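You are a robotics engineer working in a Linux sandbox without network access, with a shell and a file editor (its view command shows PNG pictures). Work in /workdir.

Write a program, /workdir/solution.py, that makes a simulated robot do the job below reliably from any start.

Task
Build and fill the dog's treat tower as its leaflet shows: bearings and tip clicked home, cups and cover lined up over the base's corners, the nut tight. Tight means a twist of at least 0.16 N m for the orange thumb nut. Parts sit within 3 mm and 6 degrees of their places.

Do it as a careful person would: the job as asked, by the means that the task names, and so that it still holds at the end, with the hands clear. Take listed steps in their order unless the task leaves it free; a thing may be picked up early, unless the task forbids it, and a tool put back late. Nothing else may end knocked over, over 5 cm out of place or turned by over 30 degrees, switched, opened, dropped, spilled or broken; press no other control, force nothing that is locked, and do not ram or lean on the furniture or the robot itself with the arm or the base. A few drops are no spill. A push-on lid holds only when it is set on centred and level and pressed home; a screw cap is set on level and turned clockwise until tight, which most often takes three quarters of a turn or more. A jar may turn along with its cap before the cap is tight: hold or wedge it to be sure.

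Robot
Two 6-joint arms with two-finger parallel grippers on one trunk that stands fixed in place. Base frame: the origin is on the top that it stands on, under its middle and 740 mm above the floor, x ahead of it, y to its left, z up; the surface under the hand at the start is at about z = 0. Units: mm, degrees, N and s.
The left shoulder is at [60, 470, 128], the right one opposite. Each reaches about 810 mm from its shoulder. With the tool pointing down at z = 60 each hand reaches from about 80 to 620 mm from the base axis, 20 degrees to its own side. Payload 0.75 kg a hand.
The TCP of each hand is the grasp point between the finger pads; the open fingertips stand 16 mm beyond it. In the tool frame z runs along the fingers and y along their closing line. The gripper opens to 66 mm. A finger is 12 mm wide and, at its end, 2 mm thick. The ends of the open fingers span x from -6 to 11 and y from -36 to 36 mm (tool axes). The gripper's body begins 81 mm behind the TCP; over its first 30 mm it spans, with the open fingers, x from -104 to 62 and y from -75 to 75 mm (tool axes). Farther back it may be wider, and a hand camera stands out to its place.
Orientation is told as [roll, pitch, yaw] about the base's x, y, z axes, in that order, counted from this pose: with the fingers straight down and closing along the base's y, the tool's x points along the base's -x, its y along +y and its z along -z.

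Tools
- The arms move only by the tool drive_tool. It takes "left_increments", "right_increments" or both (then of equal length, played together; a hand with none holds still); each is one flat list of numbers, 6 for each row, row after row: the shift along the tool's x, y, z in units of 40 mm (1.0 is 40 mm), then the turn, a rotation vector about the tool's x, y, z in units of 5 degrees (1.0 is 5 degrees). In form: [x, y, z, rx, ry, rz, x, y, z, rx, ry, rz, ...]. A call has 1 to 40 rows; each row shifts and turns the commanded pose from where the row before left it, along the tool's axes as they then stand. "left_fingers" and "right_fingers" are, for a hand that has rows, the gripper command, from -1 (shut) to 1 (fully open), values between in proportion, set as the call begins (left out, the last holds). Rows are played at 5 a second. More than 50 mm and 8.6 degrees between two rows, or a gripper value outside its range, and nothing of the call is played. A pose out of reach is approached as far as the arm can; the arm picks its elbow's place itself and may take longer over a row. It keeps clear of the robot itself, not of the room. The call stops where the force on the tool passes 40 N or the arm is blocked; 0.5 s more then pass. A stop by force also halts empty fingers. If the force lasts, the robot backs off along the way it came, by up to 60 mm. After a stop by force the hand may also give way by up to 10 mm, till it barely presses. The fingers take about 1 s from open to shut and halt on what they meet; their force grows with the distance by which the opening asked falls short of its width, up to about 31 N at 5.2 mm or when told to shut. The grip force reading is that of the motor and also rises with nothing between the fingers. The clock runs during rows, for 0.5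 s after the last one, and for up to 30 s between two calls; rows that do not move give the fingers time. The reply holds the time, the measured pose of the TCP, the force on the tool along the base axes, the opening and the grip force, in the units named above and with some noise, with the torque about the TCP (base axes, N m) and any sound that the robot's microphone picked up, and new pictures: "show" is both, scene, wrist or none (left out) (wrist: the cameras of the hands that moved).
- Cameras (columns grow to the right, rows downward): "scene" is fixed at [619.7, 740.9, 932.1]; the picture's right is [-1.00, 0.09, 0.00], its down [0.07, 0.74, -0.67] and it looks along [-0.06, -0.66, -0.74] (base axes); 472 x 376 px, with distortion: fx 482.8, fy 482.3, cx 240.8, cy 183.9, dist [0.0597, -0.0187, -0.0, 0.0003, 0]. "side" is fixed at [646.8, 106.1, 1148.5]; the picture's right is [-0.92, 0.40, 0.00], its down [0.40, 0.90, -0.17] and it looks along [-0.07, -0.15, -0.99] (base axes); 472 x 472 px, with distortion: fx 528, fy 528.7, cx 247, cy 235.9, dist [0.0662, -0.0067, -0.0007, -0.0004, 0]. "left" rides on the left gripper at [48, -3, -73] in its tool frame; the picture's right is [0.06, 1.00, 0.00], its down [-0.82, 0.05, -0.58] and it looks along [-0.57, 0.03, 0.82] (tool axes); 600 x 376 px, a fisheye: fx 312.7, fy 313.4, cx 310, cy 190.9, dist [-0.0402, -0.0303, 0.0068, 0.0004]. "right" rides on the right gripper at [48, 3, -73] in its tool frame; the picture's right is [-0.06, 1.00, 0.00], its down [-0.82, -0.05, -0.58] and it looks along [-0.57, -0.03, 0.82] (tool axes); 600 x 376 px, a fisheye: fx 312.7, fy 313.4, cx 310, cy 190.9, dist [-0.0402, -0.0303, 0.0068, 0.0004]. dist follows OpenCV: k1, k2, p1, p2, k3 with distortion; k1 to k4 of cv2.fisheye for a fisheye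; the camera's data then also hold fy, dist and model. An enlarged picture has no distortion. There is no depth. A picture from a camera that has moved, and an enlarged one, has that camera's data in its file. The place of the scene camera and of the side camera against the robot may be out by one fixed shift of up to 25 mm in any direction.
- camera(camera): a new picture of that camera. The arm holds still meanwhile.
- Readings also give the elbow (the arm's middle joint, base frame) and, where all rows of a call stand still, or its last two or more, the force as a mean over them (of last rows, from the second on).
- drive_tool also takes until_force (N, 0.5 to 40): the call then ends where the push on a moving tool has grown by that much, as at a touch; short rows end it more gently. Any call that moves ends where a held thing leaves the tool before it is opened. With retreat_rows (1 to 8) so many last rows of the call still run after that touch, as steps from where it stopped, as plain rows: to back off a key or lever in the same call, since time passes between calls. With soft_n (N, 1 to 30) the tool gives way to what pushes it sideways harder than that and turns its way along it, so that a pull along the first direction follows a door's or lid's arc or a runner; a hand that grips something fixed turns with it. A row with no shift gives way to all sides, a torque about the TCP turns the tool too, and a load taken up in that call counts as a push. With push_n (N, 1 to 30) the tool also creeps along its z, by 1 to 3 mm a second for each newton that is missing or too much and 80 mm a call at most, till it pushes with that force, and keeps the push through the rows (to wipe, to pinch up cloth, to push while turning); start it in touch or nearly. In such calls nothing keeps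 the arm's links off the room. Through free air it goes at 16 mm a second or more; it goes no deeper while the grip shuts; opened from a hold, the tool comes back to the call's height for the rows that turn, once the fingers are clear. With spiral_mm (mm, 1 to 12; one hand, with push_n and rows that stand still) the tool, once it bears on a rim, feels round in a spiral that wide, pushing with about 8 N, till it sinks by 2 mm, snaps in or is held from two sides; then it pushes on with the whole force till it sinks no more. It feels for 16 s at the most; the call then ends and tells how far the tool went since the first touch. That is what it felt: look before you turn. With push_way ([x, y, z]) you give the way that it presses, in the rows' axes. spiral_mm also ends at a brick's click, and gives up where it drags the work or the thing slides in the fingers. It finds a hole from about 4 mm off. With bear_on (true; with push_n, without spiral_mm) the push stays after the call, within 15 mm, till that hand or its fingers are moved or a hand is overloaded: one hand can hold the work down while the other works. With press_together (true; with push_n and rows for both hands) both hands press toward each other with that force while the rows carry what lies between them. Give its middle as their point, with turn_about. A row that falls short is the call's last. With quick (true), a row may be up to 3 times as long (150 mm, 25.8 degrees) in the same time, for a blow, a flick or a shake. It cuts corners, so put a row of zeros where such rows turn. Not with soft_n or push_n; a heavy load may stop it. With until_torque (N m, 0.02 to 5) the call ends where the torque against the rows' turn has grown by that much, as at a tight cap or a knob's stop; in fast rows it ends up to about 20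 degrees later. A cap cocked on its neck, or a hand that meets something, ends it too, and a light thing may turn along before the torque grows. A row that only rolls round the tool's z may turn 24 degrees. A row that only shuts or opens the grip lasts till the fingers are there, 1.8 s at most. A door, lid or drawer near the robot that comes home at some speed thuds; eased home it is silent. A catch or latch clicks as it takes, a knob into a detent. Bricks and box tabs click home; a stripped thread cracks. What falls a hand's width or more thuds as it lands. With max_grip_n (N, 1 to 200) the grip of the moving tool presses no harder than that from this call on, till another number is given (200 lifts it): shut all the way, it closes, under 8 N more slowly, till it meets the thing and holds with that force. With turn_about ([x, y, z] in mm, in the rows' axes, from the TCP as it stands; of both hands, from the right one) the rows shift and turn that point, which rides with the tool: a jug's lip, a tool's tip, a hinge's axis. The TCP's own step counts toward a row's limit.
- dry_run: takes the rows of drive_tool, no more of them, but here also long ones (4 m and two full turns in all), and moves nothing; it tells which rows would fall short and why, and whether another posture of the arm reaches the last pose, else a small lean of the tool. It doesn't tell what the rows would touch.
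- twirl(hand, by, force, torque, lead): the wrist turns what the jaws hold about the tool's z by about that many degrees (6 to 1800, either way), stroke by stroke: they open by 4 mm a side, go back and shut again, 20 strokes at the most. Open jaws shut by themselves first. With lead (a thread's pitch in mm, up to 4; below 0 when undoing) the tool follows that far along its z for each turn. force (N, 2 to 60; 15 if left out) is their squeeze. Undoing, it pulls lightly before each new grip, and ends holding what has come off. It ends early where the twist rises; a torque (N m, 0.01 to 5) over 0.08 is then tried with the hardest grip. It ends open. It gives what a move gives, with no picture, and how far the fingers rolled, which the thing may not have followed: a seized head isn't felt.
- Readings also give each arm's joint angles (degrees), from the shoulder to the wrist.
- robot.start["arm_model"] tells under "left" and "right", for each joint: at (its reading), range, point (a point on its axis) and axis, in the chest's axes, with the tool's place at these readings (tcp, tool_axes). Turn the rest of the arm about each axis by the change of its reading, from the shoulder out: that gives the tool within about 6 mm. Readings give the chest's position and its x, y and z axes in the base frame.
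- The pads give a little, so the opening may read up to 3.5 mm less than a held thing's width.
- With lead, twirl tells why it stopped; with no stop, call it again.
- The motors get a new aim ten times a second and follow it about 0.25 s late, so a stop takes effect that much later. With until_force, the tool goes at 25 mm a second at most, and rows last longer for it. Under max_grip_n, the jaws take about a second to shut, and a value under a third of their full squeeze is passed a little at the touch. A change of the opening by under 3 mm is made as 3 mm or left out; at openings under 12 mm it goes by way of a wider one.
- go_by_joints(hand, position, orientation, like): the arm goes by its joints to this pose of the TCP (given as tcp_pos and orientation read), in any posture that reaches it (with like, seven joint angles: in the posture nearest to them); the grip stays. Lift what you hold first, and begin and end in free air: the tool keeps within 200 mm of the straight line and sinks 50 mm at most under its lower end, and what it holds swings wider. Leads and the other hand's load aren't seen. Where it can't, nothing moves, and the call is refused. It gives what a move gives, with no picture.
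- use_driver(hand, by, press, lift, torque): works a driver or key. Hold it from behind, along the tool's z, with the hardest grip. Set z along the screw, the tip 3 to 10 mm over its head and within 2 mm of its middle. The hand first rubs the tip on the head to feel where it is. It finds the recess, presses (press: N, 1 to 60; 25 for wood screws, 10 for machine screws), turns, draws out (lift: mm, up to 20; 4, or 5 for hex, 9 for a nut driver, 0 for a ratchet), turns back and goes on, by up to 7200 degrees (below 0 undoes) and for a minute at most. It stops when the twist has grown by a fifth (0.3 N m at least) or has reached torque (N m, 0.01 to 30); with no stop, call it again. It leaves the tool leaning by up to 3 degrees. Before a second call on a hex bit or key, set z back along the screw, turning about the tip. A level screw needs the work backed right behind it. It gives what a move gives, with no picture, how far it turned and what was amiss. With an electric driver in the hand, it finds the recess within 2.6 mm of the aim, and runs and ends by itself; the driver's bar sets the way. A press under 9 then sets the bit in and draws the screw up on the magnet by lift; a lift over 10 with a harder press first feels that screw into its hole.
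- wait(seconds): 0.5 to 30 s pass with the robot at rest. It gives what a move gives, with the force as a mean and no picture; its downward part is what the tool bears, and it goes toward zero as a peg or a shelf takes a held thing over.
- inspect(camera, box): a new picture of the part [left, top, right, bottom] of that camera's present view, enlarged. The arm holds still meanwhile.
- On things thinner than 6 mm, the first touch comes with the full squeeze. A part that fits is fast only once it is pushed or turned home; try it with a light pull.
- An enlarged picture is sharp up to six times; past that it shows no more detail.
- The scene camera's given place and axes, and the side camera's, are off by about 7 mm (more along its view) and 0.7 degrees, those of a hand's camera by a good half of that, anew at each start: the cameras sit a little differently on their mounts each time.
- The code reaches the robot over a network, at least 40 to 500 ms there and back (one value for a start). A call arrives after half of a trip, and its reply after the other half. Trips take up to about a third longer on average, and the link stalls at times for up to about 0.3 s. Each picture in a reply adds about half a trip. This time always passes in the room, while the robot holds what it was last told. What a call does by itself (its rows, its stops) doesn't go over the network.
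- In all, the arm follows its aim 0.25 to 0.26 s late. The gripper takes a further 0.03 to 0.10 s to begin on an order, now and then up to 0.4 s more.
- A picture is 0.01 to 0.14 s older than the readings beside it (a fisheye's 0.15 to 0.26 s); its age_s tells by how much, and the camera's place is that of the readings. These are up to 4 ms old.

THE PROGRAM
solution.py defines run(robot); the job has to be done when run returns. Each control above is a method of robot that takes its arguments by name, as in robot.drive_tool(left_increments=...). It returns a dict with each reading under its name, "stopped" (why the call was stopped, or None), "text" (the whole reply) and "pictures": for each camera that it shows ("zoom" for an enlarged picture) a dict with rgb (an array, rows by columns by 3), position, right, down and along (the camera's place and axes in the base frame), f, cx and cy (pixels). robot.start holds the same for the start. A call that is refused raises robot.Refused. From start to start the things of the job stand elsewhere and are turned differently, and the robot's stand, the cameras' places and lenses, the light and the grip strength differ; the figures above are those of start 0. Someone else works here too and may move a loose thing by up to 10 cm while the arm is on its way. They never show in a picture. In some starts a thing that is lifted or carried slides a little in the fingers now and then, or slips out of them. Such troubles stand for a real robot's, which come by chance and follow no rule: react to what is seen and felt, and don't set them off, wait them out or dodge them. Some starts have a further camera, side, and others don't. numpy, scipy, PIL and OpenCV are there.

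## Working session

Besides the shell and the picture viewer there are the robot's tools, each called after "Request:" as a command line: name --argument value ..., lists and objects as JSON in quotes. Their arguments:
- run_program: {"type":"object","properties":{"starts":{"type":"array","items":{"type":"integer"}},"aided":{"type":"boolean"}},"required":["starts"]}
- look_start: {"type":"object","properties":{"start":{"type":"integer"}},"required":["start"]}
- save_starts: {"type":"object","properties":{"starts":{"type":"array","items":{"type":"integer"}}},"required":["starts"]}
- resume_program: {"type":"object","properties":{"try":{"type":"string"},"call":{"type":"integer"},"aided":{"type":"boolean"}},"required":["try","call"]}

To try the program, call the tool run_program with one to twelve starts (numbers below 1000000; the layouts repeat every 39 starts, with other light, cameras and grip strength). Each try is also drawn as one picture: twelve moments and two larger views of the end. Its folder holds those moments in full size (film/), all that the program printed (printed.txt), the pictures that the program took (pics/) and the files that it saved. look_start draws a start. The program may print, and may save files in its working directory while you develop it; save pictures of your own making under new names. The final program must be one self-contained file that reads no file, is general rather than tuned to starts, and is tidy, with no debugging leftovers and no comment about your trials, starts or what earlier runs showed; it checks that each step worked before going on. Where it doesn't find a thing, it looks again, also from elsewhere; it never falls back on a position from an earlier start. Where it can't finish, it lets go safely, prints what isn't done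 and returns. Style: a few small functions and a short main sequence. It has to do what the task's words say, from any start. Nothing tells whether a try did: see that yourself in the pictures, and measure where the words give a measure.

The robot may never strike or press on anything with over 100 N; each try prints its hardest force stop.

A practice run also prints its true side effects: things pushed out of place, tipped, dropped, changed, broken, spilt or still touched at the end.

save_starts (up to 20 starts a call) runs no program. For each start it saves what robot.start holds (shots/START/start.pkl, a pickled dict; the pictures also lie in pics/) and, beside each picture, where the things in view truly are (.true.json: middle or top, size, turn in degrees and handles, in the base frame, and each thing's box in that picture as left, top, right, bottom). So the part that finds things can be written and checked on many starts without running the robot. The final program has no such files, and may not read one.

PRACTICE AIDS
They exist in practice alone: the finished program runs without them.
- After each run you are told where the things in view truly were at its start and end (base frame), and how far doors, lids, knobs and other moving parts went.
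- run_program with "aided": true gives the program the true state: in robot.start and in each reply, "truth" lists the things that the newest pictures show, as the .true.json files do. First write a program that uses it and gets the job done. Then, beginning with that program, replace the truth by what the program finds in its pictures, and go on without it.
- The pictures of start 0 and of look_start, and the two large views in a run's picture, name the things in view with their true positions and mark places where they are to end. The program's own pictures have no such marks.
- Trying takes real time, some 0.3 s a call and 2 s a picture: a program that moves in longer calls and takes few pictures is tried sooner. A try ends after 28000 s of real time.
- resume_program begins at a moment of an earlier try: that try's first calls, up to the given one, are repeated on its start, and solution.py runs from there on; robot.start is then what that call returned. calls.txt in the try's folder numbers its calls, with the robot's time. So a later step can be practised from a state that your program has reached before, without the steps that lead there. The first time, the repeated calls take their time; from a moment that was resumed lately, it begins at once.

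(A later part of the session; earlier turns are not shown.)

```bash
cd /workdir && cat src/a_geo.py src/b_see.py src/c_parts.py
```

```text
from contextlib import suppress

import cv2
import numpy as np
from scipy.optimize import least_squares
from scipy.spatial.transform import Rotation

UP = np.array([0.0, 0.0, 1.0])


class Trouble(Exception):
    """A step that can't be finished."""


class Slipped(Exception):
    """The fingers have lost what they held."""


# ---------------------------------------------------------------- frames

def frame(place=(0, 0, 0), axes=None):
    T = np.eye(4)
    T[:3, 3] = place
    if axes is not None:
        T[:3, :3] = axes
    return T


def turn(order, *degrees):
    return Rotation.from_euler(order, degrees if len(degrees) > 1 else degrees[0], degrees=True).as_matrix()


def squared(axes):
    """The nearest true rotation to three rounded axes."""
    u, _, v = np.linalg.svd(np.array(axes, float).T)
    return u @ v


def apply(T, points):
    return np.asarray(points, float) @ T[:3, :3].T + T[:3, 3]


def nudged(T, step):
    """T shifted by step[:3] and turned about its own origin by the rotation vector step[3:]."""
    return frame(T[:3, 3] + step[:3], cv2.Rodrigues(np.array(step[3:], float))[0] @ T[:3, :3])


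def lifted(T, height):
    return frame(T[:3, 3] + height * UP, T[:3, :3])


def backed(T, distance):
    return T @ frame((0, 0, -distance))


def gap(A, B):
    """The step that nudges A onto B."""
    return np.r_[B[:3, 3] - A[:3, 3], Rotation.from_matrix(B[:3, :3] @ A[:3, :3].T).as_rotvec()]


def yaw_of(T):
    return np.degrees(np.arctan2(T[1, 0] - T[0, 1], T[0, 0] + T[1, 1]))


def tilt_of(T):
    return np.degrees(np.arccos(min(1.0, T[2, 2])))


def wrapped(angle, period=360):
    return (angle + period / 2) % period - period / 2


inv = np.linalg.inv
norm = np.linalg.norm


# ---------------------------------------------------------------- pictures

FIXED = (0, 0, 0, 0, 0, 0)


class Pose:
    """An estimated frame with the doubt (mm and degrees, about the base's axes) that a fit may spend on it.

    sway tells how it moves with the 30 errors of the two arms, for a pose that rides on one."""

    def __init__(self, T, doubt=FIXED, sway=np.zeros((6, 30))):
        self.T, self.doubt, self.sway = T, doubt, sway


def camera_frame(picture):
    return frame(picture["position"], squared([picture["right"], picture["down"], picture["along"]]))


class View:
    """A picture with the pose of its camera."""

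    def __init__(self, picture, pose):
        self.picture, self.pose = picture, pose
        self.focal = np.array([picture["f"], picture.get("fy", picture["f"])])
        self.centre = np.array([picture["cx"], picture["cy"]])
        self.model, self.dist = picture.get("model"), picture.get("dist")
        self.rgb = cv2.GaussianBlur(picture["rgb"].astype(np.float32), (0, 0), 0.8)
        self.size = np.array(self.rgb.shape[1::-1])
        self.maps = {}

    @property
    def T(self):
        return self.pose.T

    def project(self, points):
        d = apply(inv(self.T), points)
        if self.model == "fisheye":
            r = np.maximum(norm(d[..., :2], axis=-1, keepdims=True), 1e-9)
            angle = np.minimum(np.arctan2(r, d[..., 2:]), 1.35)
            flat = d[..., :2] / r * angle * np.polyval([*self.dist[::-1], 1], angle ** 2)
        else:
            flat = d[..., :2] / np.maximum(d[..., 2:], 1.0)
            if self.model:
                flat = flat * np.polyval([self.dist[1], self.dist[0], 1], np.minimum((flat ** 2).sum(-1), 1))[..., None]
        return flat * self.focal + self.centre

    def scale(self, point):
        """Pixels to the millimetre at a point."""
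        return self.focal[0] / norm(point - self.T[:3, 3])

    def holds(self, pixels, margin=2):
        return ((pixels >= margin) & (pixels < self.size - 1 - margin)).all(-1)

    def likeness(self, colour):
        """How much each pixel looks like a colour, 0 to 1."""
        if colour not in self.maps:
            self.maps[colour] = likeness(self.rgb, colour)
        return self.maps[colour]


# hue and its leeway (degrees), then the saturation and the brightness as (none, full, full, none)
COLOURS = {
    "teal": (168, 28, (0.10, 0.22, 1, 2), (0, 0.05, 1, 2)),
    "yellow": (46, 12, (0.50, 0.66, 1, 2), (0.05, 0.15, 1, 2)),
    "pink": (344, 16, (0.12, 0.28, 0.8, 0.95), (0.05, 0.15, 1, 2)),
    "blue": (220, 22, (0.20, 0.36, 1, 2), (0.03, 0.1, 1, 2)),
    "red": (1, 11, (0.30, 0.48, 1, 2), (0.05, 0.15, 1, 2)),
    "orange": (22, 10, (0.25, 0.45, 1, 2), (0.15, 0.3, 1, 2)),
    "liver": (19, 11, (0.22, 0.36, 0.85, 1), (0, 0.04, 0.7, 0.9)),
    "spinach": (80, 22, (0.20, 0.36, 1, 2), (0, 0.05, 1, 2)),
    "oat": (44, 18, (0.08, 0.18, 0.5, 0.65), (0.1, 0.25, 1, 2)),
    "finger": (0, 400, (-1, 0, 0.45, 0.6), (-1, 0, 0.25, 0.4)),
}


def likeness(rgb, colour):
    hue, leeway, saturation, brightness = COLOURS[colour]
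    h, s, v = cv2.split(cv2.cvtColor(rgb / np.float32(255), cv2.COLOR_RGB2HSV))
    alike = np.clip(2.5 - 2 * np.abs(wrapped(h - hue)) / leeway, 0, 1)
    return (alike * np.interp(s, saturation, (0, 1, 1, 0)) * np.interp(v, brightness, (0, 1, 1, 0))).astype(np.float32)


def sample(image, pixels):
    pixels = pixels.astype(np.float32)
    return cv2.remap(image, pixels[..., 0], pixels[..., 1], cv2.INTER_LINEAR, borderMode=cv2.BORDER_REPLICATE)


# ---------------------------------------------------------------- shapes

def ring(radius, z, centre=(0, 0)):
    angles = np.linspace(0, 2 * np.pi, 48, endpoint=False)
    return np.c_[centre[0] + radius * np.cos(angles), centre[1] + radius * np.sin(angles), np.full(48, z)]


def drum(radius, low, high, bevel=0.0, centre=(0, 0)):
    levels = ((radius - bevel, low), (radius, low + bevel), (radius, high - bevel), (radius - bevel, high))
    return np.vstack([ring(r, z, centre) for r, z in levels])


def block(xs, ys, zs):
    return np.array([(x, y, z) for x in xs for y in ys for z in zs], float)


def thrice(*point_sets):
    return [points @ turn("z", angle).T for points in point_sets for angle in (0, 120, 240)]


class Shape:
    """Convex solids of one colour, and creases: rings with +1 where it is lighter inside, -1 where outside."""

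    def __init__(self, colour, solids, creases=(), hidden=None):
        self.colour, self.solids, self.creases, self.hidden = colour, solids, creases, hidden
        points = np.vstack(solids)
        self.middle = np.array([0, 0, (points[:, 2].min() + points[:, 2].max()) / 2])
        self.radius = norm(points - self.middle, axis=1).max()


def silhouette(view, shape, T, size=None, origin=0):
    mask = np.zeros((view.size if size is None else size)[::-1], np.uint8)
    for solid in shape.solids:
        pixels = np.clip(view.project(apply(T, solid)) - origin, -5000, 5000)
        cv2.fillConvexPoly(mask, cv2.convexHull(np.round(pixels * 16).astype(np.int32)), 1, shift=4)
    return mask


def edge_points(view, shape, T):
    """Points of the shape's edges as this view should show them: places, picture normals, kinds (0: outline)."""
    spacing = max(4.0, shape.radius * view.scale(apply(T, shape.middle)) / 25)
    mask = silhouette(view, shape, T)
    loops = [(solid, 0) for solid in shape.solids] + list(shape.creases)
    places, normals, kinds = [np.zeros((0, 3))], [np.zeros((0, 2))], [np.zeros(0)]
    for points, kind in loops:
        pixels = view.project(apply(T, points))
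        order = cv2.convexHull(pixels.astype(np.float32), returnPoints=False).ravel()
        order = np.r_[order, order[0]]
        sides = np.diff(pixels[order], axis=0)
        run = np.r_[0, np.cumsum(norm(sides, axis=1))]
        stations = np.arange(spacing / 2, min(run[-1], 4000), spacing)
        side = sides[np.searchsorted(run, stations) - 1]
        place = np.stack([np.interp(stations, run, points[order, axis]) for axis in range(3)], -1)
        normal = side[:, ::-1] * (1, -1) / norm(side, axis=1, keepdims=True)
        beyond = view.project(apply(T, place)) + 3 * normal
        keep = view.holds(beyond, 6)
        if shape.hidden:
            keep &= ~shape.hidden(place)
        if kind == 0:
            column, row = np.round(beyond[keep]).astype(int).T
            keep[keep] = mask[row, column] == 0
        places.append(place[keep])
        normals.append(normal[keep])
        kinds.append(np.full(keep.sum(), kind))
    return np.vstack(places), np.vstack(normals), np.concatenate(kinds)


def seek_edges(view, colour, pixels, normals, kinds, reach):
    """For each edge point the offset (pixels) to the likeliest edge within reach, and its strength, 0 to 1."""
    stride = max(1.0, reach / 12)
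    offsets = np.arange(-np.ceil(reach / stride) - 3, np.ceil(reach / stride) + 4) * stride
    spots = pixels[:, None] + offsets[:, None] * normals[:, None]
    along = 1.5 * normals[:, None, ::-1] * (1, -1)
    rgb = sum(sample(view.rgb, spots + k * along) for k in (-1, 0, 1)) / 3
    own, finger = sample(view.likeness(colour), spots), sample(view.likeness("finger"), spots)
    change = (rgb[:, 4:-2] - rgb[:, 2:-4]) / (rgb[:, 3:-3].mean(-1, keepdims=True) + 60)
    inner, outer = own[:, :-6], own[:, 6:]
    contrast = np.clip(1.5 * (inner - outer) + 0.15 * inner, 0, 1)
    outline = norm(change, axis=-1) * contrast * (1 - 0.9 * finger[:, 6:])
    crease = np.maximum(-kinds[:, None] * change.mean(-1), 0) * np.minimum(inner, outer)
    score = np.where(kinds[:, None] == 0, outline, crease) * view.holds(spots[:, 3:-3])
    offsets, rows = offsets[3:-3], np.arange(len(pixels))
    best = np.argmax(score * np.exp(-(offsets / reach) ** 2), axis=1)
    inside = np.clip(best, 1, len(offsets) - 2)
    steep = np.where(kinds[:, None] == 0, norm(change, axis=-1), score)
    before, peak, after = (steep[rows, inside + k] for k in (-1, 0, 1))
    fraction = np.clip(0.5 * (after - before) / np.maximum(2 * peak - before - after, 1e-6), -1, 1)
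    return offsets[best] + fraction * stride, np.clip(score[rows, best] / 0.06, 0, 1) * (best == inside)


def fit(sights, reaches=(4, 2.5, 1.5, 1, 0.7, 0.7)):
    """Moves all doubtful poses until the shapes' edges lie on the pictures' edges, sought within each reach (mm).

    A sight is (view, shape, pose). Returns for each the share of its edge points that found an edge."""
    poses = list({id(p): p for view, _, pose in sights for p in (view.pose, pose)}.values())
    starts = [pose.T for pose in poses]
    doubts = np.concatenate([np.r_[pose.doubt[:3], np.radians(pose.doubt[3:])] for pose in poses])
    doubts = np.c_[np.diag(doubts), np.vstack([pose.sway for pose in poses])]
    x = np.zeros(doubts.shape[1])
    for reach in reaches:
        terms = [edge_terms(sight, poses, reach) for sight in sights]
        miss, slopes, leeway, strength, trust = (np.concatenate(column) for column in zip(*terms))
        slopes, step = slopes @ doubts, 0 * x
        for _ in range(8):
            weight = trust * strength / (1 + ((miss + slopes @ step) / leeway) ** 2) ** 2
            step = -np.linalg.solve(slopes.T * weight @ slopes + np.eye(len(x)), slopes.T * weight @ miss + x)
        x += step
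        for pose, start, change in zip(poses, starts, (doubts @ x).reshape(-1, 6)):
            pose.T = nudged(start, change)
    found = np.split(strength * (np.abs(miss + slopes @ step) < 1.5 * leeway), np.cumsum([len(t[0]) for t in terms])[:-1])
    return [float(share.sum() / max(len(share), 8)) for share in found]


def edge_terms(sight, poses, reach):
    """For each edge point of a sight: its miss in pixels, how the poses change that, and how far to believe it."""
    view, shape, pose = sight
    points, normals, kinds = edge_points(view, shape, pose.T)
    points, scale = apply(pose.T, points), view.scale(apply(pose.T, shape.middle))
    pixels, span = view.project(points), max(2.5, reach * scale)
    offsets, strength = seek_edges(view, shape.colour, pixels, normals, kinds, span) if len(points) else (kinds, kinds)
    gradient = ((view.project(points + 0.1 * np.eye(3)[:, None]) - pixels) * normals).sum(-1).T / 0.1
    slopes = np.zeros((len(points), len(poses), 6))
    for moved, sign in ((pose, 1), (view.pose, -1)):
        slopes[:, poses.index(moved)] += sign * np.c_[gradient, np.cross(points - moved.T[:3, 3], gradient)]
    trust = min(1, 40 / max(1, strength.sum())) / (0.5 + 0.15 * scale) ** 2
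    return -offsets, slopes.reshape(-1, 6 * len(poses)), np.full(len(points), span / 3), strength, np.full(len(points), trust)


def likeliest(views, shape, frames):
    """That one of the frames at which the shape takes in the most of its colour, and little else but fingers."""
    scores = np.zeros(len(frames))
    for view in views:
        own = view.likeness(shape.colour)
        worth = (own - 0.3 * (1 - own) * (1 - view.likeness("finger"))) / view.scale(frames[0][:3, 3]) ** 2
        scores += [worth[silhouette(view, shape, T) > 0].sum() for T in frames]
    return frames[np.argmax(scores)]


def match(view, shape, T, reach):
    """Slides the shape's silhouette over its colour by up to reach mm. Returns the score and the shifted frame."""
    middle = apply(T, shape.middle)
    scale = view.scale(middle)
    corners = view.project(apply(T, np.vstack(shape.solids)))
    rim, slide = int(min(4 * scale, 20)) + 2, int(reach * scale) + 1
    low, high = corners.min(0).astype(int) - rim, corners.max(0).astype(int) + rim
    if (high - low > 3 * view.size).any():
        return 0.0, T
    inside = silhouette(view, shape, T, high - low, low)
    around = cv2.dilate(inside, cv2.getStructuringElement(cv2.MORPH_ELLIPSE, (2 * rim - 1,) * 2)) - inside
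    pattern = (inside / max(1, inside.sum()) - around / max(1, around.sum())).astype(np.float32)
    window = cv2.warpAffine(view.likeness(shape.colour), np.c_[np.eye(2), slide - low], tuple(map(int, high - low + 2 * slide)))
    _, score, _, best = cv2.minMaxLoc(cv2.matchTemplate(window, pattern, cv2.TM_CCORR))
    sight = middle - view.T[:3, 3]
    across = np.linalg.svd(sight[None])[2][1:]
    slopes = view.project(middle + across) - view.project(middle)
    return score, frame(T[:3, 3] + np.linalg.solve(slopes.T, np.array(best) - slide) @ across, T[:3, :3])


# ---------------------------------------------------------------- the parts, each from the middle of its foot

BOARD = 9.0                 # the board's top
CUP = 48.0                  # from the rod to a cup's middle
KNOB = 55.0                 # from the rod to a knob of the cover
ROD = 112.0                 # from the base's foot to the rod's end
BASE_TOP, TIER_PITCH = 12.0, 21.0
SEAT, FLOOR, RIM = 14.0, 4.5, 20.0      # the heights in a tier of its bearing, and of its cups' floors and rims
COVER, NUT, CAP = 75.0, 86.0, 102.0     # the heights of the cover, the nut and the tip when they are home
TIERS, TREATS = ("teal", "yellow", "pink"), ("liver", "spinach", "oat")


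def tier_shape(colour):
    solids = thrice(drum(20.95, 0, 20, 0.5, (-CUP, 0)), block((-30, -10), (-8, 8), (0, 11.7))) + [drum(14.2, 0, 17.6, 0.5)]
    return Shape(colour, solids, [(rim, -1) for rim in thrice(ring(17.8, 20, (-CUP, 0)))])


SHAPES = {
    "base": Shape("blue", [np.vstack(thrice(drum(25.85, 0, BASE_TOP, 0.8, (-47.65, 0))))],
                  hidden=lambda points: (points[:, 2] < 3) & (norm(points[:, :2], axis=1) < 64)),
    "cover": Shape("blue", thrice(drum(20.9, 0, 5.2, 0.5, (-CUP, 0)), drum(6.8, 2, 16.3, 1.5, (-KNOB, 0)),
                                  block((-30, -10), (-8.2, 8.2), (0, 4.6))) + [drum(14.2, 0, 10.5, 0.5)]),
    "bearing": Shape("red", [ring(9.43, 7)]),
    "nut": Shape("orange", [np.vstack([ring(14.9, 3.3), ring(14.9, 12.1), ring(14.57, 13.1)])],
                 [(ring(4, 13.1), -1), (ring(14.57, 13.1), 1)]),
    "tip": Shape("red", [np.vstack([drum(8.93, 0, 14.4, 0.3), ring(5.3, 18.7)])]),
    **{colour: tier_shape(colour) for colour in TIERS},
    **{colour: Shape(colour, [drum(11.1, 0, 13, 0.8)]) for colour in TREATS},
}
LOBED = ("base", "cover") + TIERS
RESTS = {**dict.fromkeys(SHAPES, BOARD), **dict.fromkeys(TREATS, BOARD + 1.5), "bearing": BOARD + 6}   # mat, stands


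def finger_shape(width):
    """The ends of both fingers, in the tool's frame."""
    return Shape("finger", [np.vstack([block((-1.25, 8.5), side * (width / 2 + np.array([0, 1.5])), [16]),
                                       block((-6.75, 15.55), side * (width / 2 + np.array([0, 13.2])), [-16])])
                            for side in (-1, 1)], hidden=lambda points: points[:, 2] < -14)


class Part(Pose):
    def __init__(self, kind, T):
        super().__init__(T)
        self.kind, self.shape, self.score = kind, SHAPES[kind], 0.0

    @property
    def middle(self):
        return apply(self.T, self.shape.middle)


# ---------------------------------------------------------------- finding them

GRID = np.stack(np.meshgrid(np.arange(200, 850, 2.0), np.arange(-550, 550, 2.0), indexing="ij"), -1)


def candidates(view, kind, area=((200, 850), (-550, 550)), known=()):
    """Parts of this kind that the view may show on the board, within ranges of x and y and apart from the known ones."""
    shape = SHAPES[kind]
    free = np.ones(view.size[::-1], np.float32)
    for part in known:
        free[cv2.dilate(silhouette(view, part.shape, part.T), np.ones((7, 7))) > 0] = 0
    pixels = view.project(np.dstack([GRID, np.full(GRID.shape[:2], RESTS[kind] + shape.middle[2])]))
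    alike = (sample(view.likeness(shape.colour) * free, pixels) * view.holds(pixels)).astype(np.float32)
    blobs = cv2.GaussianBlur(alike, (0, 0), shape.radius / 4) - cv2.GaussianBlur(alike, (0, 0), shape.radius / 2)
    peaks = (blobs > 0.02) & (blobs == cv2.dilate(blobs, np.ones((int(shape.radius),) * 2)))
    peaks &= ((GRID > np.min(area, axis=1)) & (GRID < np.max(area, axis=1))).all(-1)
    found = []
    for place in GRID[peaks][np.argsort(-blobs[peaks])][:8]:
        part = Part(kind, frame((*place, RESTS[kind])))
        part.score, part.T = best_match(view, kind, part.T, 0.7 * shape.radius, 60)
        if part.score > 0.15 and in_view(view, [part]):
            part.doubt = (3, 3, 0, 0, 0, 5) if kind in LOBED else (3, 3, 3, 0, 0, 0)
            part.score *= fit([(view, shape, part)], (3, 2, 1.5, 1))[0]
            part.doubt = FIXED
            found += [part] * all(norm(part.middle - other.middle) > 5 for other in found)
    return found


def best_match(view, kind, T, reach, swing):
    """The best score and frame for a part near T, at its height, and turned by up to swing degrees."""
    yaws = np.arange(-swing, swing + 1, 10) if kind in LOBED else [0]
    trials = (match(view, SHAPES[kind], T @ frame(axes=turn("z", yaw)), reach) for yaw in yaws)
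    score, best = max(trials, key=lambda trial: trial[0])
    sight = apply(best, SHAPES[kind].middle) - view.T[:3, 3]
    return score, frame(best[:3, 3] + sight * (T[2, 3] - best[2, 3]) / sight[2], best[:3, :3])


def share_out(found, wanted):
    """Takes the candidates that most views agree on, as many of each kind as are wanted and no two in one place."""
    def votes(part):
        return sum(other.score for other in found + [part] if other.kind == part.kind and norm(other.middle - part.middle) < 10)

    parts, wanted = [], list(wanted)
    for part in sorted(found, key=votes, reverse=True):
        apart = all(norm(part.middle - other.middle) > 0.6 * max(part.shape.radius, other.shape.radius, 25) for other in parts)
        if part.score > 0.15 and part.kind in wanted and apart:
            wanted.remove(part.kind)
            parts.append(part)
    return parts


def in_view(view, parts):
    """The sights that a view offers of these parts."""
    return [(view, part.shape, part) for part in parts if view.holds(view.project(part.middle), 5)
            and view.T[2, 3] - part.middle[2] > 0.25 * norm(view.T[:3, 3] - part.middle)]
```

```bash
cd /workdir && cat src/d_arm.py src/e_bench.py
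```

```text
# ---------------------------------------------------------------- arms

FINGERS_DOWN = np.diag([-1.0, 1.0, -1.0])
SIX = [0, 1, 3, 4, 5, 6]
TIP = 16.0                  # from the TCP to the fingers' ends
WRIST = 200.0               # from the wrist to the TCP
STRETCH = 592.0             # from the shoulder to the wrist, at the most
OPEN = 66.0
CLEAR = 185.0               # a height of the TCP at which what it carries clears the rod
STIFFNESS = np.array([43, 265, 227, 40, 140, 40])    # of the joints, in N m to the radian
# how large an arm's errors may be: its stand's pose in the map (6), its joints' zeros (6), their sag (3)
ERRORS = np.r_[25, 25, 4, np.radians([0.3, 0.3, 1.5] + [1.5] * 6 + [1.0] * 3)]


def hand_axes(heading, lean):
    """The tool pointing down, then leant so that the fingers point toward heading. The jaws close level."""
    return turn("ZY", heading, -lean) @ FINGERS_DOWN


class Arm:
    """One arm, moved in the frame of the map, with its joints' friction and errors allowed for."""

    def __init__(self, robot, name):
        self.robot, self.name = robot, name
        model = robot.start["arm_model"][name]
        chest = np.array(robot.start["chest position"])
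        self.side = 1 if name == "left" else -1
        self.zero, self.range = np.radians(model["at"])[SIX], np.radians(model["range"])[SIX]
        self.points, self.axes = np.array(model["point"])[SIX] + chest, np.array(model["axis"])[SIX]
        self.rest = frame(np.array(model["tcp"]) + chest, squared(model["tool_axes"]))
        self.errors = np.zeros(15)
        self.sightings, self.clicked = [], False
        self.note(robot.start)
        self.lens = View(robot.start["pictures"][name], None)
        self.mount = self.told_mount = inv(self.chain(self.q)[0]) @ camera_frame(self.lens.picture)
        self.hold = self.span = None    # the held part's frame in the tool's frame, and the opening on it
        self.reset()

    def chain(self, q):
        """The tool's frame at joint angles q, its Jacobian and the joints' places."""
        T, axes, points = np.eye(4), [], []
        for axis, point, angle in zip(self.axes, self.points, q - self.zero):
            axes.append(T[:3, :3] @ axis)
            points.append(T[:3, :3] @ point + T[:3, 3])
            R = cv2.Rodrigues(axis / norm(axis) * angle)[0]
            T = T @ frame(point - R @ point, R)
        T, axes, points = T @ self.rest, np.array(axes), np.array(points)
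        return T, np.vstack([np.cross(axes, T[:3, 3] - points).T, axes.T]), points

    def modelled(self, q, errors):
        levers = self.chain(q)[1][2, [1, 2, 4]] / 500
        bent = q + errors[6:12]
        bent[[1, 2, 4]] += errors[12:] * levers
        return nudged(np.eye(4), errors[:6]) @ self.chain(bent)[0]

    def pose_at(self, q):
        return self.modelled(q, self.errors)

    def find_fingers(self, views):
        """Finds the camera's place on the hand from the open fingers in its pictures."""
        mount, shape = Pose(self.told_mount, (4, 4, 4, 0.2, 0.2, 0.2)), finger_shape(OPEN)
        fit([(View(view.picture, mount), shape, Pose(np.eye(4))) for view in views], (8, 6, 5, 4, 3, 2, 1, 0.7, 0.7))
        self.mount = mount.T

    def learn(self):
        """Fits the arm's errors to where its camera has been seen to be."""
        noise = np.r_[[0.7] * 3, np.radians([0.2] * 3)]

        def misses(x):
            return np.r_[x, np.ravel([gap(self.modelled(q, x * ERRORS), seen.T @ inv(self.mount)) / noise for q, seen in self.sightings])]

        result = least_squares(misses, self.errors / ERRORS, loss="soft_l1", f_scale=2)
        self.errors = result.x * ERRORS

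    def tie(self, q, pose):
        """Puts a camera's pose where the arm's errors have it, and lets it move with them."""
        pose.T, pose.doubt, pose.sway = self.modelled(q, self.errors) @ self.mount, (0.5, 0.5, 0.5, 0.1, 0.1, 0.1), np.zeros((6, 30))
        for k, change in enumerate(np.diag(ERRORS) / 100):
            pose.sway[:, k + 15 * (self.side > 0)] = 100 * gap(pose.T, self.modelled(q, self.errors + change) @ self.mount)

    def solve(self, T, q, forward=None):
        """Joint angles near q that bring the tool to T, or None."""
        for _ in range(40):
            step = np.linalg.solve(self.chain(q)[1], gap((forward or self.pose_at)(q), T))
            q = q + step * min(1, 0.25 / max(np.abs(step).max(), 1e-9))
            if np.abs(step).max() < 2e-5:
                return q if ((q > self.range[:, 0]) & (q < self.range[:, 1])).all() else None
        return None

    def note(self, reply):
        """Takes in a reply's readings. The tool's pose is told more finely than the joints."""
        name = self.name
        told = frame(reply[name + "_tcp_pos"], turn("xyz", *reply[name + "_orientation"]) @ FINGERS_DOWN)
        q = np.radians(reply[name + "_joint angles"])[SIX]
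        T, jacobian, _ = self.chain(q)
        weight = np.r_[np.full(3, 1 / 0.08), np.full(3, 1 / np.radians(0.04))]
        rows = np.vstack([jacobian * weight[:, None], np.eye(6) / np.radians(0.05)])
        self.q = q + np.linalg.lstsq(rows, np.r_[gap(T, told) * weight, np.zeros(6)], rcond=None)[0]
        self.width, self.force = reply[name + "_width"], np.array(reply[name + "_force"])
        self.reply = reply
        heard = "".join(line for line in reply["text"].splitlines() if line.startswith("heard"))
        self.clicked = (self.clicked or "snap" in heard) and "pop" not in heard

    @property
    def T(self):
        return self.pose_at(self.q)

    def lead(self, q, way):
        """How far each joint's aim has to be ahead of it to carry it against friction (way: -1 to 1)."""
        points = self.chain(q)[2]
        reach = norm((points[4] - points[1])[:2])
        rising = np.array([0.11, -0.0006 * reach, -0.15, 0.21, 0.04, 0.05])
        falling = np.array([-0.11, -0.0041 * reach, -0.88, -0.12, -0.28, -0.05])
        return np.radians((rising + falling) / 2 + way * (rising - falling) / 2)

    def reset(self):
        """Sets the motors' aim, which rows only add to, so that the arm stays where it is."""
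        self.way = np.zeros(6)
        self.aim = self.q + self.lead(self.q, self.way)
        T = self.chain(self.aim)[0]
        orientation = Rotation.from_matrix(T[:3, :3] @ FINGERS_DOWN).as_euler("xyz", degrees=True)
        self.note(self.robot.go_by_joints(hand=self.name, position=T[:3, 3].tolist(), orientation=orientation.tolist(),
                                          like=self.reply[self.name + "_joint angles"]))

    def play(self, aims, still=1, **options):
        """Sends joint aims as rows of drive_tool."""
        rows, T = [], self.chain(self.aim)[0]
        for aim in aims:
            step = gap(T, self.chain(aim)[0])
            parts = int(max(norm(step[:3]) / 48, np.degrees(norm(step[3:])) / 8.3)) + 1
            for _ in range(parts):
                rows.append(np.r_[step[:3] @ T[:3, :3] / 40, np.degrees(step[3:] @ T[:3, :3]) / 5] / parts)
                T = nudged(T, step / parts)
        rows += [np.zeros(6)] * still
        self.aim = aims[-1] if len(aims) else self.aim
        for first in range(0, len(rows), 40):
            increments = {self.name + "_increments": np.ravel(rows[first:first + 40]).tolist()}
            self.note(self.robot.drive_tool(**increments, **options))
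            stopped = self.reply["stopped"]
            if stopped:
                self.other.note(self.reply)
                self.other.reset()
                self.reset()
            if self.hold is not None and (self.width < self.span - 4 or "left the tool" in (stopped or "")):
                lost, self.hold = self.T @ self.hold, None
                raise Slipped(lost)
            if stopped:
                return False
        return True

    def track(self, goals, pace):
        """Joint angles along straight lines through the goals, pace mm to a row."""
        q, T, path = self.q, self.T, []
        for goal in goals:
            step = gap(T, goal)
            parts = int(max(norm(step[:3]), 250 * norm(step[3:])) / pace) + 1
            for _ in range(parts):
                T = nudged(T, step / parts)
                q = self.solve(T, q)
                if q is None:
                    raise Trouble(f"the {self.name} hand can't reach {np.round(T[:3, 3])}")
                path.append(q)
        return path

    def move(self, *goals, pace=25, **options):
        """Moves through the goals. Tells whether it got through without a stop."""
        aims, last, way = [], self.q, np.zeros(6)
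        for q in self.track(goals, pace):
            way = np.clip(way * (way * (q - last) > 0) + (q - last) / np.radians(0.06), -1, 1)
            if np.abs(way - self.way)[:3].max() > 0.5:
                aims.append(last + self.lead(last, 0.85 * way))
            aims.append(q + self.lead(q, way))
            self.way, last = way, q
        return self.play(aims, **options)

    def push(self, q, force, **options):
        """Stays at the joint angles q and bears down with this force, through the joints' springs."""
        self.way = np.zeros(6)
        aim = q + self.lead(q, self.way) - force * self.chain(q)[1][2] / 1000 / STIFFNESS
        return self.play(np.linspace(self.aim, aim, 2 + int(np.degrees(np.abs(aim - self.aim).max()) / 0.6))[1:], **options)

    def relax(self):
        self.push(self.q, 0)

    def heading_to(self, place):
        x, y = (place - self.points[0])[:2]
        return np.degrees(np.arctan2(y, x))

    def reaches(self, T):
        """Whether the tool gets to T with the elbow still a little bent."""
        wrist = apply(inv(nudged(np.eye(4), self.errors[:6])) @ T, (0, 0, -WRIST))
        return norm(wrist - self.points[1]) < STRETCH

    def facing(self, target, swing, lean, distance, above=0.3):
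        """The tool's frame that has the target that far from the camera, a little above its picture's middle."""
        for lean in range(lean, 50):
            axes = hand_axes(self.heading_to(target) + swing, lean)
            T = frame(target - axes @ apply(self.mount, distance * np.array([0, -np.sin(above), np.cos(above)])), axes)
            if self.reaches(T):
                break
        return T

    def raised(self, T):
        """T brought up to a height that clears everything, and in as far as the arm needs."""
        T, inward = lifted(T, max(0, CLEAR - T[2, 3])), turn("z", self.heading_to(T[:3, 3])) @ (-2, 0, 0)
        for _ in range(100):
            T = T if self.reaches(T) else frame(T[:3, 3] + inward, T[:3, :3])
        return T

    def travel(self, goal, **options):
        detour = [self.raised(self.T), self.raised(goal)] if norm(gap(self.T, goal)[:2]) > 10 else []
        return self.move(*detour, goal, pace=35, **options)

    def park(self):
        self.travel(frame((340, 400 * self.side, 240), hand_axes(-10 * self.side, 10)))

    def fingers(self, width, force=200, still=3):
        options = {self.name + "_fingers": float(np.clip(width / 33 - 1, -1, 1)), "max_grip_n": force}
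        self.push(self.q, 0, still=still, **options)
        return self.width


# ---------------------------------------------------------------- the bench: both arms, the cameras and a map of the parts

SMALL = ["nut", "tip"] + 3 * ["bearing", "liver", "spinach", "oat"]


def outline_of(parts, margin=0.0):
    """Points that enclose some parts."""
    points = np.vstack([apply(part.T, np.vstack(part.shape.solids)) for part in parts])
    return np.vstack([points + margin * step for step in (*np.eye(3), *-np.eye(3))])


class Bench:
    def __init__(self, robot):
        self.robot = robot
        self.arms = self.left, self.right = Arm(robot, "left"), Arm(robot, "right")
        self.left.other, self.right.other = self.right, self.left
        picture = robot.start["pictures"]["scene"]
        self.scene = View(picture, Pose(camera_frame(picture)))
        self.loose, self.tower = [], []

    def picture(self, camera, view, points=None):
        """A new picture from the camera that the view stands for, enlarged to some points if these are given."""
        if points is None:
            return View(self.robot.camera(camera=camera)["pictures"][camera], view.pose)
        pixels = view.project(points)
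        low, high = np.clip(pixels.min(0), 0, view.size - 24), np.clip(pixels.max(0), 24, view.size)
        box = np.r_[np.minimum(low, high - 24), high].round().astype(int).tolist()
        return View(self.robot.inspect(camera=camera, box=box)["pictures"]["zoom"], view.pose)

    def scene_view(self, points=None):
        return self.picture("scene", self.scene, points)

    def hand_views(self, arm, *point_sets):
        arm.lens.pose = Pose(arm.T @ arm.mount)
        return [self.picture(arm.name, arm.lens, points) for points in point_sets]

    def hand_view(self, arm, points=None):
        return self.hand_views(arm, points)[0]

    def survey(self):
        """Maps the large parts, and with them the scene camera and both arms."""
        for arm in self.arms:
            arm.park()
        whole = self.scene_view()
        parts = share_out([part for kind in LOBED for part in candidates(whole, kind)], LOBED)
        if len(parts) < len(LOBED):
            raise Trouble("not all of the large parts are to be seen")
        self.base = next(part for part in parts if part.kind == "base")
        self.loose, self.tower = [part for part in parts if part is not self.base], [self.base]
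        views = [self.scene_view(outline_of([part], 20)) for part in parts]
        self.adjust(views, parts, (8, 6, 4, 3, 2, 1.5, 1))
        for arm in self.arms:
            views += self.tour(arm, parts)
        for _ in range(2):
            for arm in self.arms:
                for q, pose in arm.sightings:
                    arm.tie(q, pose)
            self.adjust(views, parts, (4, 3, 2, 1.5, 1, 1))
            for arm in self.arms:
                arm.learn()
        spread = outline_of(parts)[:, 0]
        self.strip = (spread.min() - 30, spread.max() + 10)
        self.loose += self.search(self.left, SMALL)

    def adjust(self, views, parts, reaches):
        """Fits the parts' places and the cameras' poses to all views at once."""
        self.scene.pose.doubt = (15, 15, 15, 1, 1, 1)
        for part in parts:
            part.doubt = (8, 8, 0, 0, 0, 8)
        fit([sight for view in views for sight in in_view(view, parts)], reaches)
        for pose in parts + [self.scene.pose]:
            pose.doubt = FIXED

    def tour(self, arm, parts):
        """Looks at the parts from several sides to learn the arm's errors. Returns the views."""
        stops = [(self.base, 0, 22, 270), (self.base, 25, 30, 225), (self.base, -45, 38, 225), (self.base, 0, 32, 220)]
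        stops += [(part, 0, 12, 220) for part in parts if part.middle[1] * arm.side > 100]
        views = []
        for part, swing, lean, distance in stops:
            arm.travel(arm.facing(part.middle, swing * arm.side, lean, distance), still=3)
            view = self.hand_view(arm)
            view.pose.T = nudged(view.pose.T, gap(match(view, part.shape, part.T, 20 if views else 70)[1], part.T))
            view.pose.doubt = (15, 15, 15, 4, 4, 4)
            if fit([(view, part.shape, part)], (10, 7, 5, 3, 2))[0] > 0.4:
                fit(in_view(view, parts), (7, 5, 3, 2, 1.5, 1))
                views.append(view)
                arm.sightings.append((arm.q, view.pose))
                arm.find_fingers(views)
                arm.learn()
        arm.park()
        if len(views) < 2:
            raise Trouble(f"the {arm.name} hand's camera doesn't find the base")
        return views

    def search(self, arm, wanted):
        """Looks over the arm's half of the board for small parts."""
        views = []
        for y in (110, 270):
            area = block(self.strip, arm.side * (y + np.array([-110, 110])), (0, 30))
            views.append(self.scene_view(area))
        for y in (110, 270):
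            for x in (self.strip[0] + 90, self.strip[1] - 70):
                arm.travel(arm.facing(np.array([x, arm.side * y, BOARD]), 0, 8, 260), still=3)
                views.append(self.hand_view(arm))
        arm.park()
        return self.spot(arm, views, wanted)

    def spot(self, arm, views, wanted):
        """The wanted parts that these views show on the arm's half of the board, apart from the known ones."""
        area, known = (self.strip, self.base.middle[1] + arm.side * np.array([-120, 430])), self.tower + self.loose
        return share_out([part for view in views for kind in set(wanted) for part in candidates(view, kind, area, known)], wanted)
```

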